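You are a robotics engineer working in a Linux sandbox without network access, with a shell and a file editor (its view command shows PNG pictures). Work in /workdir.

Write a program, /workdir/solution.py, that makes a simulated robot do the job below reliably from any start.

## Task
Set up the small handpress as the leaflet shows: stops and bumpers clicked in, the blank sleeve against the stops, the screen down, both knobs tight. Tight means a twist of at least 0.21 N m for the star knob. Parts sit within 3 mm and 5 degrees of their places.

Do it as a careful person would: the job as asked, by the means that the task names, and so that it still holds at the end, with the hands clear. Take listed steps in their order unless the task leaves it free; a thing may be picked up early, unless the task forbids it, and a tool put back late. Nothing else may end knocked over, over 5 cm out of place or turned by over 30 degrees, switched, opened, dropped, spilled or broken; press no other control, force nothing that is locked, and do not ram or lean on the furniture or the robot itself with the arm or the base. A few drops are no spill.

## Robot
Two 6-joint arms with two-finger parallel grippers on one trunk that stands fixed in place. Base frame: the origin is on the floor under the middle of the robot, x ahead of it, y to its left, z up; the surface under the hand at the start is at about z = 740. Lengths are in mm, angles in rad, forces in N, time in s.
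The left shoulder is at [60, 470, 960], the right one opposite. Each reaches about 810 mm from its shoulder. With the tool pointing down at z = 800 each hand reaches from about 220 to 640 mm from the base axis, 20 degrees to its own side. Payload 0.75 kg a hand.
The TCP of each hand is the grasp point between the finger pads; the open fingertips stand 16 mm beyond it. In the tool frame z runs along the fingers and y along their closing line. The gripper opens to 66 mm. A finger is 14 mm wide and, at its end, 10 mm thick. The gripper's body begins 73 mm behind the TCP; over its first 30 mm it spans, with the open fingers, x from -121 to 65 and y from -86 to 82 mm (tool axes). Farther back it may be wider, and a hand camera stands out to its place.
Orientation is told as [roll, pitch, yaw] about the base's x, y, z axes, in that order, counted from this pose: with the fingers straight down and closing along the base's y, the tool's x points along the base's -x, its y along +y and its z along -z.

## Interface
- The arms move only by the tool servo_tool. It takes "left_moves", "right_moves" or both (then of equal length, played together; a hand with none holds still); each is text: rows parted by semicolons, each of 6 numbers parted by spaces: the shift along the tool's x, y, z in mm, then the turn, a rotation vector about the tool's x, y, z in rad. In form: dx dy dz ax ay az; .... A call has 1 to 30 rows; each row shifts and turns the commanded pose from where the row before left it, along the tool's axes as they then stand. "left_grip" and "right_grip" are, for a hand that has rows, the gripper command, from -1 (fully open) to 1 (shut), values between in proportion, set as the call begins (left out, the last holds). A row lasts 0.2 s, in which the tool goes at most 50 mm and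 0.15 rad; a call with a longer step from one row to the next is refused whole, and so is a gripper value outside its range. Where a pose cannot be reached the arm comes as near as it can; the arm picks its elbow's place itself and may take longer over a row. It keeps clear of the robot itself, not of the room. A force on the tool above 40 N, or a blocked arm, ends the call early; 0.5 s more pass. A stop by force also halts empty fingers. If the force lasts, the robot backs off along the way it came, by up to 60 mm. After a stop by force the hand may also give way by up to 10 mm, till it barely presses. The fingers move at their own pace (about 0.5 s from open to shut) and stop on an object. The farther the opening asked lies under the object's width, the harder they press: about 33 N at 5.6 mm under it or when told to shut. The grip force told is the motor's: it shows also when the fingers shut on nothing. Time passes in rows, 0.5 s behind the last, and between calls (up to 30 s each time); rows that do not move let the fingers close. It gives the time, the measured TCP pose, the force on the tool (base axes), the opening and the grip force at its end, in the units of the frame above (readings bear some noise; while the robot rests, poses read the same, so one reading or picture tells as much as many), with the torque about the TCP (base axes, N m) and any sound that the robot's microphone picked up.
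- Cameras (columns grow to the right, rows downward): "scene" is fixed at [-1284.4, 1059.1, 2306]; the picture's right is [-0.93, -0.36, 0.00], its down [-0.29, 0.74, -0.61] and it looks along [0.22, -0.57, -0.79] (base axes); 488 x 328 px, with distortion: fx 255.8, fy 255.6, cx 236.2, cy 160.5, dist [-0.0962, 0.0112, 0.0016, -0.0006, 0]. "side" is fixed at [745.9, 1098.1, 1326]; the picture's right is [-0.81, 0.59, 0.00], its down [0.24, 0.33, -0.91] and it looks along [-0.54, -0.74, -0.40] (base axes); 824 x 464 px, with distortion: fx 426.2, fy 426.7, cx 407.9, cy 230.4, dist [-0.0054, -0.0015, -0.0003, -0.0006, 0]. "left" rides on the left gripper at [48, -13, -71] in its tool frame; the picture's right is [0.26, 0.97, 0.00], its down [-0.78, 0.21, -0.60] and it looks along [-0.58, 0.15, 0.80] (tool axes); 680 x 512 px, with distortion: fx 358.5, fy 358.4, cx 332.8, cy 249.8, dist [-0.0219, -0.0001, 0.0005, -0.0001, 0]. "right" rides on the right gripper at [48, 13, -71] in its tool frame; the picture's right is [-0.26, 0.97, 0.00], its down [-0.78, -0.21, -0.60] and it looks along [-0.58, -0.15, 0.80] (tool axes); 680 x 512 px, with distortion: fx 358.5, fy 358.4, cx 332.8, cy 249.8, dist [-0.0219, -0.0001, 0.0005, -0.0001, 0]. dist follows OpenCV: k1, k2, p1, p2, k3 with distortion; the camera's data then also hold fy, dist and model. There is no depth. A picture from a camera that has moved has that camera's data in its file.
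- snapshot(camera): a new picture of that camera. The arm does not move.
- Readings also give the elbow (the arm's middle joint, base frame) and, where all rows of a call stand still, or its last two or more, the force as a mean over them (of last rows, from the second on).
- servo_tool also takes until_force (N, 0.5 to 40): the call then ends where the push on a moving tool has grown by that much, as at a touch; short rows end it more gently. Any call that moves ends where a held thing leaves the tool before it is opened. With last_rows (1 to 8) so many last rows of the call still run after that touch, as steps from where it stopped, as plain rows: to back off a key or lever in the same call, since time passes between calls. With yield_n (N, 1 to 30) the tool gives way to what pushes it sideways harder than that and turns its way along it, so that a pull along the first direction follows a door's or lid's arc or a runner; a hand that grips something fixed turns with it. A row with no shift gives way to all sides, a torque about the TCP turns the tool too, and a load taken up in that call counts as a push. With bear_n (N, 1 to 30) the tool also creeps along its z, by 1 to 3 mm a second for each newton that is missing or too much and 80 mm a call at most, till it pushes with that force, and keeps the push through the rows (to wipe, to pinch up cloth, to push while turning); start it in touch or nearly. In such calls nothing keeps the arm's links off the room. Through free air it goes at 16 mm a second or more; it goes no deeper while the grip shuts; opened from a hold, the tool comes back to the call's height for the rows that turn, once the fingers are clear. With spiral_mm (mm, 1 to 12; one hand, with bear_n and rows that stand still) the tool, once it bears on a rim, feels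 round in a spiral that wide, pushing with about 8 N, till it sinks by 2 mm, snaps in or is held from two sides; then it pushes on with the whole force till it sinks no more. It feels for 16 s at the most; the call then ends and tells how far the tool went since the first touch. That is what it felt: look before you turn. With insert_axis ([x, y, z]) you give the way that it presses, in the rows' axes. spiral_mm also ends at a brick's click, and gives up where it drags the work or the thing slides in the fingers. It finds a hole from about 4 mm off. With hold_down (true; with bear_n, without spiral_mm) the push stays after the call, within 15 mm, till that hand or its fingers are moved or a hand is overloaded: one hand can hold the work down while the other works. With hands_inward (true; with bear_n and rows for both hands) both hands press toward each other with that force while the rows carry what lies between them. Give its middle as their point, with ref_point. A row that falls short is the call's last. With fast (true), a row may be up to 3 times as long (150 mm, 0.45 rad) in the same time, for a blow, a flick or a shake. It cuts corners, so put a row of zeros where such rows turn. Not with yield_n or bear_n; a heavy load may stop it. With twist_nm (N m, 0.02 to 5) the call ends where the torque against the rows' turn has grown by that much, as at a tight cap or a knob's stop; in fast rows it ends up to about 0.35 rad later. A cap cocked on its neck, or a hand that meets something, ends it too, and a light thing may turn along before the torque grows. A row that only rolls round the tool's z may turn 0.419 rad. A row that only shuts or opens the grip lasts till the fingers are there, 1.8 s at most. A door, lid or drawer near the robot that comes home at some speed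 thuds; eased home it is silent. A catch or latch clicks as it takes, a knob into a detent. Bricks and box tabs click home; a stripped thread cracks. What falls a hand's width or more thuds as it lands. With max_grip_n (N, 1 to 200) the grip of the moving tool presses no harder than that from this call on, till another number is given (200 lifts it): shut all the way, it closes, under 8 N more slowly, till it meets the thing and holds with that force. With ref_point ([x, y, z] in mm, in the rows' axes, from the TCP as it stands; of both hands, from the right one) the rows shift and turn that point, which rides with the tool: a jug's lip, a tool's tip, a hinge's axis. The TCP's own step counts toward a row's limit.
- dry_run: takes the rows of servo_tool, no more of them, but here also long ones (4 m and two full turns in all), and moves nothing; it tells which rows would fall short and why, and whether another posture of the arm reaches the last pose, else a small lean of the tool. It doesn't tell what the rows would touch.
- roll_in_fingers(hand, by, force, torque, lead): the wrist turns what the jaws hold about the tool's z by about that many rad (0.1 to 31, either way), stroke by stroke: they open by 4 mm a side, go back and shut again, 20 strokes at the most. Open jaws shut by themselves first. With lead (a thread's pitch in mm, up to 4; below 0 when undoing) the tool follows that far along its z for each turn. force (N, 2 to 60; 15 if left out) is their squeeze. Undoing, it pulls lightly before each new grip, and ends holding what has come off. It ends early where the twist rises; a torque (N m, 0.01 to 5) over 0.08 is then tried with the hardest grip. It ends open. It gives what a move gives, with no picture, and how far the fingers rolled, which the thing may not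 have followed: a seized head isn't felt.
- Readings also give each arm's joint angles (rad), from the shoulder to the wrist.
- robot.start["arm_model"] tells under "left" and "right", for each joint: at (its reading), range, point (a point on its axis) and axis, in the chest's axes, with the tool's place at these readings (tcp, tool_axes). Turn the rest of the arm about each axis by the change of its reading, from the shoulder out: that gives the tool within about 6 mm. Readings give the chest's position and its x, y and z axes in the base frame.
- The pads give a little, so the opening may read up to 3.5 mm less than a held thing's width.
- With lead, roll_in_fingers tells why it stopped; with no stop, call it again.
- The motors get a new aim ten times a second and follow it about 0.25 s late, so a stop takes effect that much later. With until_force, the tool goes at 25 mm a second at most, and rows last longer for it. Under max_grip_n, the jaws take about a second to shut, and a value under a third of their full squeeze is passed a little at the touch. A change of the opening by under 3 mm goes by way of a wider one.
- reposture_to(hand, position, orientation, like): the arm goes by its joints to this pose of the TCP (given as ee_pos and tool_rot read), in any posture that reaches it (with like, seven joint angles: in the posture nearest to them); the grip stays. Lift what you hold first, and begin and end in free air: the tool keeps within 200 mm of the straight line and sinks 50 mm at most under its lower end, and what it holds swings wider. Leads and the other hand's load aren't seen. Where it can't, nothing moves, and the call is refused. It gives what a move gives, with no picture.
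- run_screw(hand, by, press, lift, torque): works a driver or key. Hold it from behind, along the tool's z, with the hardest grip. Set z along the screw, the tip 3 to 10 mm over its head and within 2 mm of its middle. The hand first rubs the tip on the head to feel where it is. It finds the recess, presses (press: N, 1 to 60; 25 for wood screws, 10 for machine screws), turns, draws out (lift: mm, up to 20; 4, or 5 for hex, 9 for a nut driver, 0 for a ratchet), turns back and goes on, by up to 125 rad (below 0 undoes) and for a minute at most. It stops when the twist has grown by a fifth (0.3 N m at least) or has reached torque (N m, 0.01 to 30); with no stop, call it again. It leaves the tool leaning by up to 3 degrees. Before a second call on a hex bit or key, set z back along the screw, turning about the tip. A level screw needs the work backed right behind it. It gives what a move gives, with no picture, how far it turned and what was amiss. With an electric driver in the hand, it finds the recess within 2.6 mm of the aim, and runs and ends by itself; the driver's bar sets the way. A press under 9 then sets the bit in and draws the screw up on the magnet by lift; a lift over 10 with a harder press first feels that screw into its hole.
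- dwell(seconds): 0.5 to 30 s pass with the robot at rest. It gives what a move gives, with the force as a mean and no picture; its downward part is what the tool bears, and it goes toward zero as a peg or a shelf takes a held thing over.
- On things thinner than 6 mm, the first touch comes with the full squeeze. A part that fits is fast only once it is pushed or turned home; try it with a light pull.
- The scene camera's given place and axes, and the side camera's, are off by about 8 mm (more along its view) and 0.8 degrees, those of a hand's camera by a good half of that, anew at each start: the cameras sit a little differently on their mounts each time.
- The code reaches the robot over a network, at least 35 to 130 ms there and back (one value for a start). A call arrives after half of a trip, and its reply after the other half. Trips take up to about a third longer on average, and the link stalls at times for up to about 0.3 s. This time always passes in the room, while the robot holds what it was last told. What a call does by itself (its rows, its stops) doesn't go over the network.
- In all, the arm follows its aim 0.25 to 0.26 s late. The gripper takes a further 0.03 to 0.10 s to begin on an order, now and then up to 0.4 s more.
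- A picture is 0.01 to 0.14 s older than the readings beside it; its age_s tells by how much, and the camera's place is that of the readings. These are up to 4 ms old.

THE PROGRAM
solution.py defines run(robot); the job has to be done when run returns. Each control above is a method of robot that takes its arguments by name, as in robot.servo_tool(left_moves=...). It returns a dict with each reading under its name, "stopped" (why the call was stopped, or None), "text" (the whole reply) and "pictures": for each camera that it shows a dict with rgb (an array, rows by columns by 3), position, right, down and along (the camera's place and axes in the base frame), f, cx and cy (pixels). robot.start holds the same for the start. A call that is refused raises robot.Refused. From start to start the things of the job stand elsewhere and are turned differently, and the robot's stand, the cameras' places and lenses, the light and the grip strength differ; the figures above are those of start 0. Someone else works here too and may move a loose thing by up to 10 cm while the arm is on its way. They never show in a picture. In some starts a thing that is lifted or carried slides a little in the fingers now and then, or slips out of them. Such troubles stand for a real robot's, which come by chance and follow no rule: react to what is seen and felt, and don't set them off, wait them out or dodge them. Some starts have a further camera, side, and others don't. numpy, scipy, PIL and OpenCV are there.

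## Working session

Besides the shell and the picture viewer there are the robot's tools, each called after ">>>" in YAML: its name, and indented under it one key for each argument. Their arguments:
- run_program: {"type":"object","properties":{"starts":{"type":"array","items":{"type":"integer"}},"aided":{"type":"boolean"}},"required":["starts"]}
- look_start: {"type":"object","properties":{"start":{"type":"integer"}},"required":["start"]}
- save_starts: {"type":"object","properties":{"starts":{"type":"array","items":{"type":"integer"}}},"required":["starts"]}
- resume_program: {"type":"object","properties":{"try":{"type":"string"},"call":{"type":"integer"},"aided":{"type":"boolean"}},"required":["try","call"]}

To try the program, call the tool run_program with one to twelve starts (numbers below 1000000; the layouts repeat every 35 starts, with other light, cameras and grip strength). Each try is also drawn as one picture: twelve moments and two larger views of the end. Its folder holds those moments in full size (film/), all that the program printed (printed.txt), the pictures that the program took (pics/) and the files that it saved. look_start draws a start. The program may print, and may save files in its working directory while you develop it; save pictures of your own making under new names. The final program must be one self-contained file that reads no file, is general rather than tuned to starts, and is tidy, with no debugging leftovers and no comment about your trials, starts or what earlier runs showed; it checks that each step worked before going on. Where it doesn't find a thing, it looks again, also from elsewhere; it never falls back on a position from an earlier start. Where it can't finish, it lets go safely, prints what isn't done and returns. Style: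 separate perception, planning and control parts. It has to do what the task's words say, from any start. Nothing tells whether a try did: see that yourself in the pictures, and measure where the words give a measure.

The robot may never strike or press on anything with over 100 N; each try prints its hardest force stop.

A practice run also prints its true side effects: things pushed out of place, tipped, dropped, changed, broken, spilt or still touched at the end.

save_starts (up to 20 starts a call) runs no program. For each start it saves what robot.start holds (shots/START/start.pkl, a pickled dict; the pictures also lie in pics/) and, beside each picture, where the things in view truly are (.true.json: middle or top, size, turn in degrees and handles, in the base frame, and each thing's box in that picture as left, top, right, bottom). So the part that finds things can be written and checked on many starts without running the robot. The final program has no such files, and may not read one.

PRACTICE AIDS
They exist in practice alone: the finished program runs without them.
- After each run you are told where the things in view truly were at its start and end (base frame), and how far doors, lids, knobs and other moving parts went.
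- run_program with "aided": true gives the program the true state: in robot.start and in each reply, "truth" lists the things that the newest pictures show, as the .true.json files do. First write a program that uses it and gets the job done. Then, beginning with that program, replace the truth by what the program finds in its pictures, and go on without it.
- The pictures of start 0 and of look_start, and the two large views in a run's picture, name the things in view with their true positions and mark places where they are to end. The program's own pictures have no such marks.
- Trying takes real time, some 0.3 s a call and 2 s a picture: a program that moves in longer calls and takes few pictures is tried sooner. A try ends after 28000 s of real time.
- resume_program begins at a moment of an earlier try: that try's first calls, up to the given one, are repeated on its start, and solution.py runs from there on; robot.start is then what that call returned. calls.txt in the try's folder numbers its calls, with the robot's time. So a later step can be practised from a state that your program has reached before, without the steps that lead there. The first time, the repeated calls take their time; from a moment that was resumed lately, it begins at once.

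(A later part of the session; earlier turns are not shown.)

View /tmp/z.png

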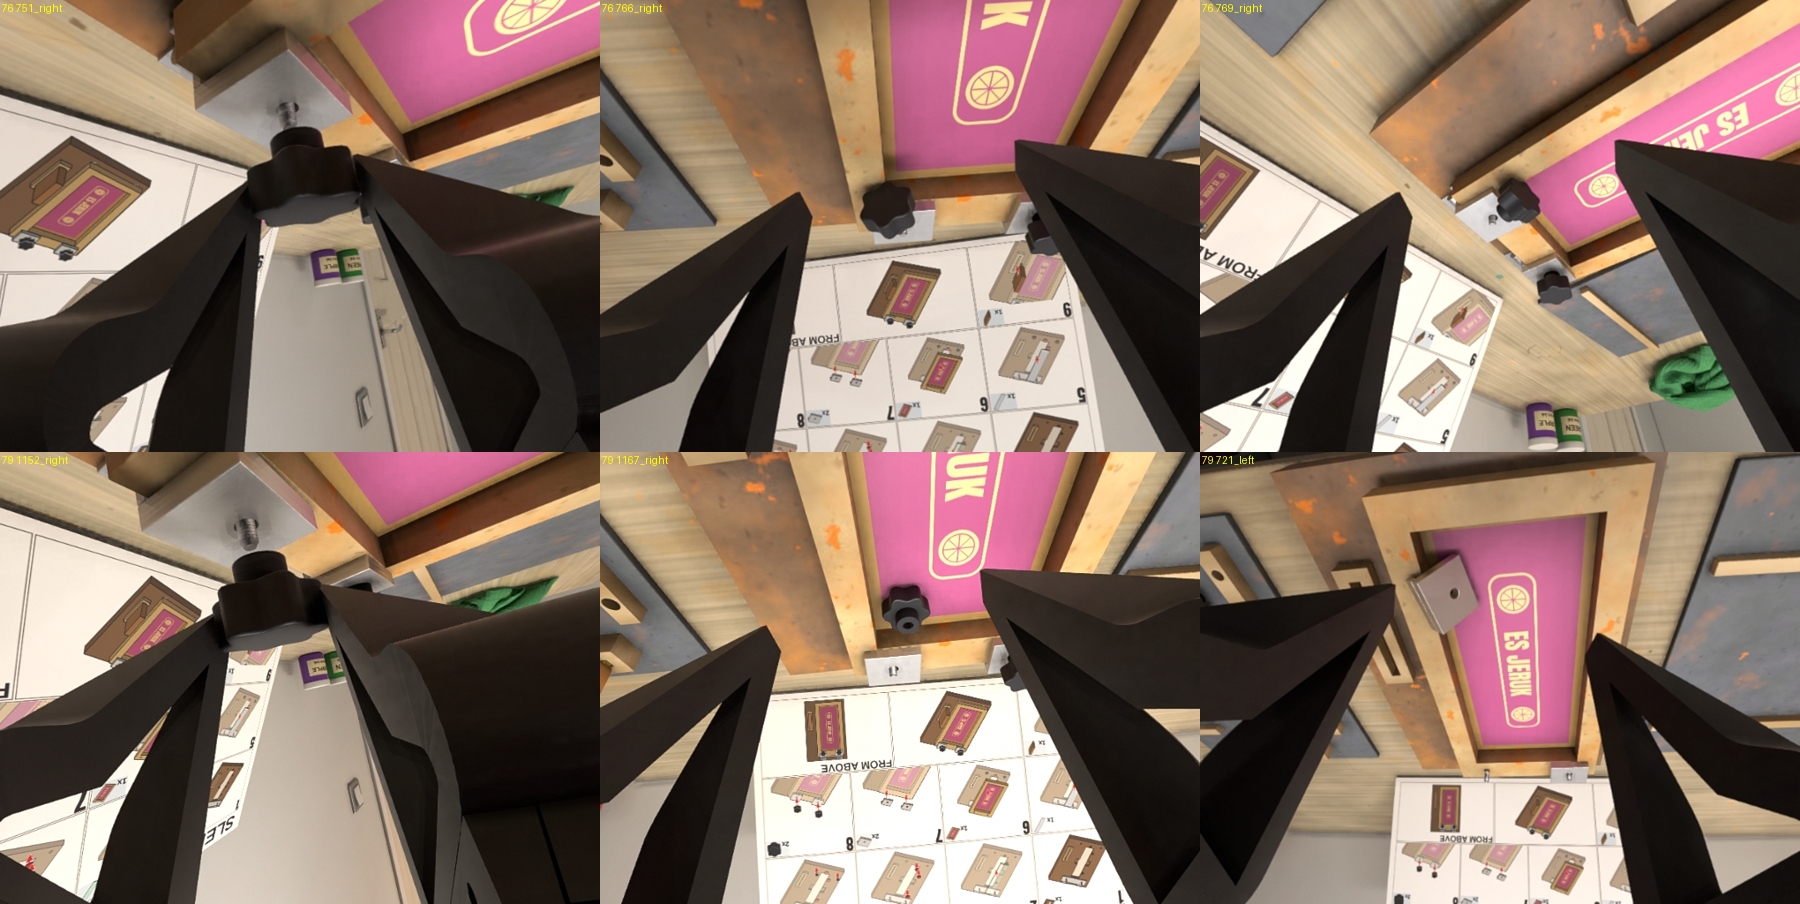

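```bash
cd /workdir && sed -n 2655,2712p solution.py; cmp solution.py runs/060_start79/solution.py && echo unchanged
```

```text
        if hold is None:
            raise Failure("no hand can turn the knob")
        self.arm, self.grasp, self.arc, self.first = hold.arm, hold.grasp.tool, hold.arc, yaw_of(hold.pose)
        hold.pose = level(*knob.place, self.first)
        hands.reach_for(knob, hold)
        self.seen, self.centre = knob.place.copy(), knob.place.copy()
        self.firm_arc = np.clip(self.arc / 2 + np.array([-0.5, 0.5]), 0, self.arc)

    @property
    def angle(self):
        return wrap(self.first - yaw_of(self.arm.tool @ inverse(self.grasp)) - 1.0) + 1.0

    def path(self, end, step):
        angles = np.linspace(self.angle, end, int(abs(end - self.angle) / step) + 2)[1:]
        return [self.mover.joints(self.arm, level(*self.centre, self.first - angle) @ self.grasp) for angle in angles]

    def follow_pads(self):
        """The fingers feel where the knob is; but stay near where it was seen, so as not to walk the bed away."""
        across, felt = unit(self.arm.tool[:3, 1] * [1, 1, 0]), (self.arm.tool @ inverse(self.grasp))[:3, 3]
        self.centre += 0.5 * across * ((felt - self.centre) @ across)
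        self.centre[:2] += 0.12 * (self.seen - self.centre)[:2]

    def stroke(self, begin, end, opening, step, twist):
        """Returns whether the knob has stopped the turn with that much of a twist."""
        arm, mover = self.arm, self.mover
        mover.run(arm, self.path(begin, 0.135), rest=1)
        mover.grip(arm, opening)
        if abs(arm.opening - 30.5) > 3:
            mover.grip(arm, self.CLEAR)
            raise Failure("the knob is not on its stud")
        self.follow_pads()
        stopped = self.rig.send({arm: arm.aims(self.path(end, step))}, twist_nm=twist)
        self.follow_pads()
        turn = self.angle - begin
        mover.grip(arm, self.CLEAR)
        self.centre[2] = max(self.centre[2] - THREAD_PITCH * turn / (2 * np.pi), self.lowest)
        self.knob.pose = level(*self.centre)
        return "torque" in (stopped or "")

    def tighten(self):
        """Turn lightly till the knob resists, and then till the full grip meets a firm stop twice."""
        for _ in range(int(9 * 2 * np.pi / self.arc)):
            if (self.stroke(0.0, self.arc, self.LIGHT_GRIP, 0.135, 0.12)
                    and all(self.stroke(*self.firm_arc, 0, 0.02, 0.4) for _ in range(2))):
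                return self.mover.rise(self.arm, 35)
        raise Failure("the knob does not get tight")

    def loosen(self):
        for step in (0.025, 0.07):
            self.stroke(*self.firm_arc[::-1], 0, step, 1.2)
        self.mover.rise(self.arm, 35)


class Fitter:
    """Fits each part to its seat: places it there from the hand, and then brings it all the way home."""

    # How far a part may be from its seat without being taken up again: sideways, in height, tilt and turn (degrees).
    LIMITS = {PLATEN: (2.2, 6, 3, 2), STOP: (3, 7, 15, 1), BUMPER: (3, 7, 15, 1), SLEEVE: (14, 2.5, 2, 6),
unchanged
```

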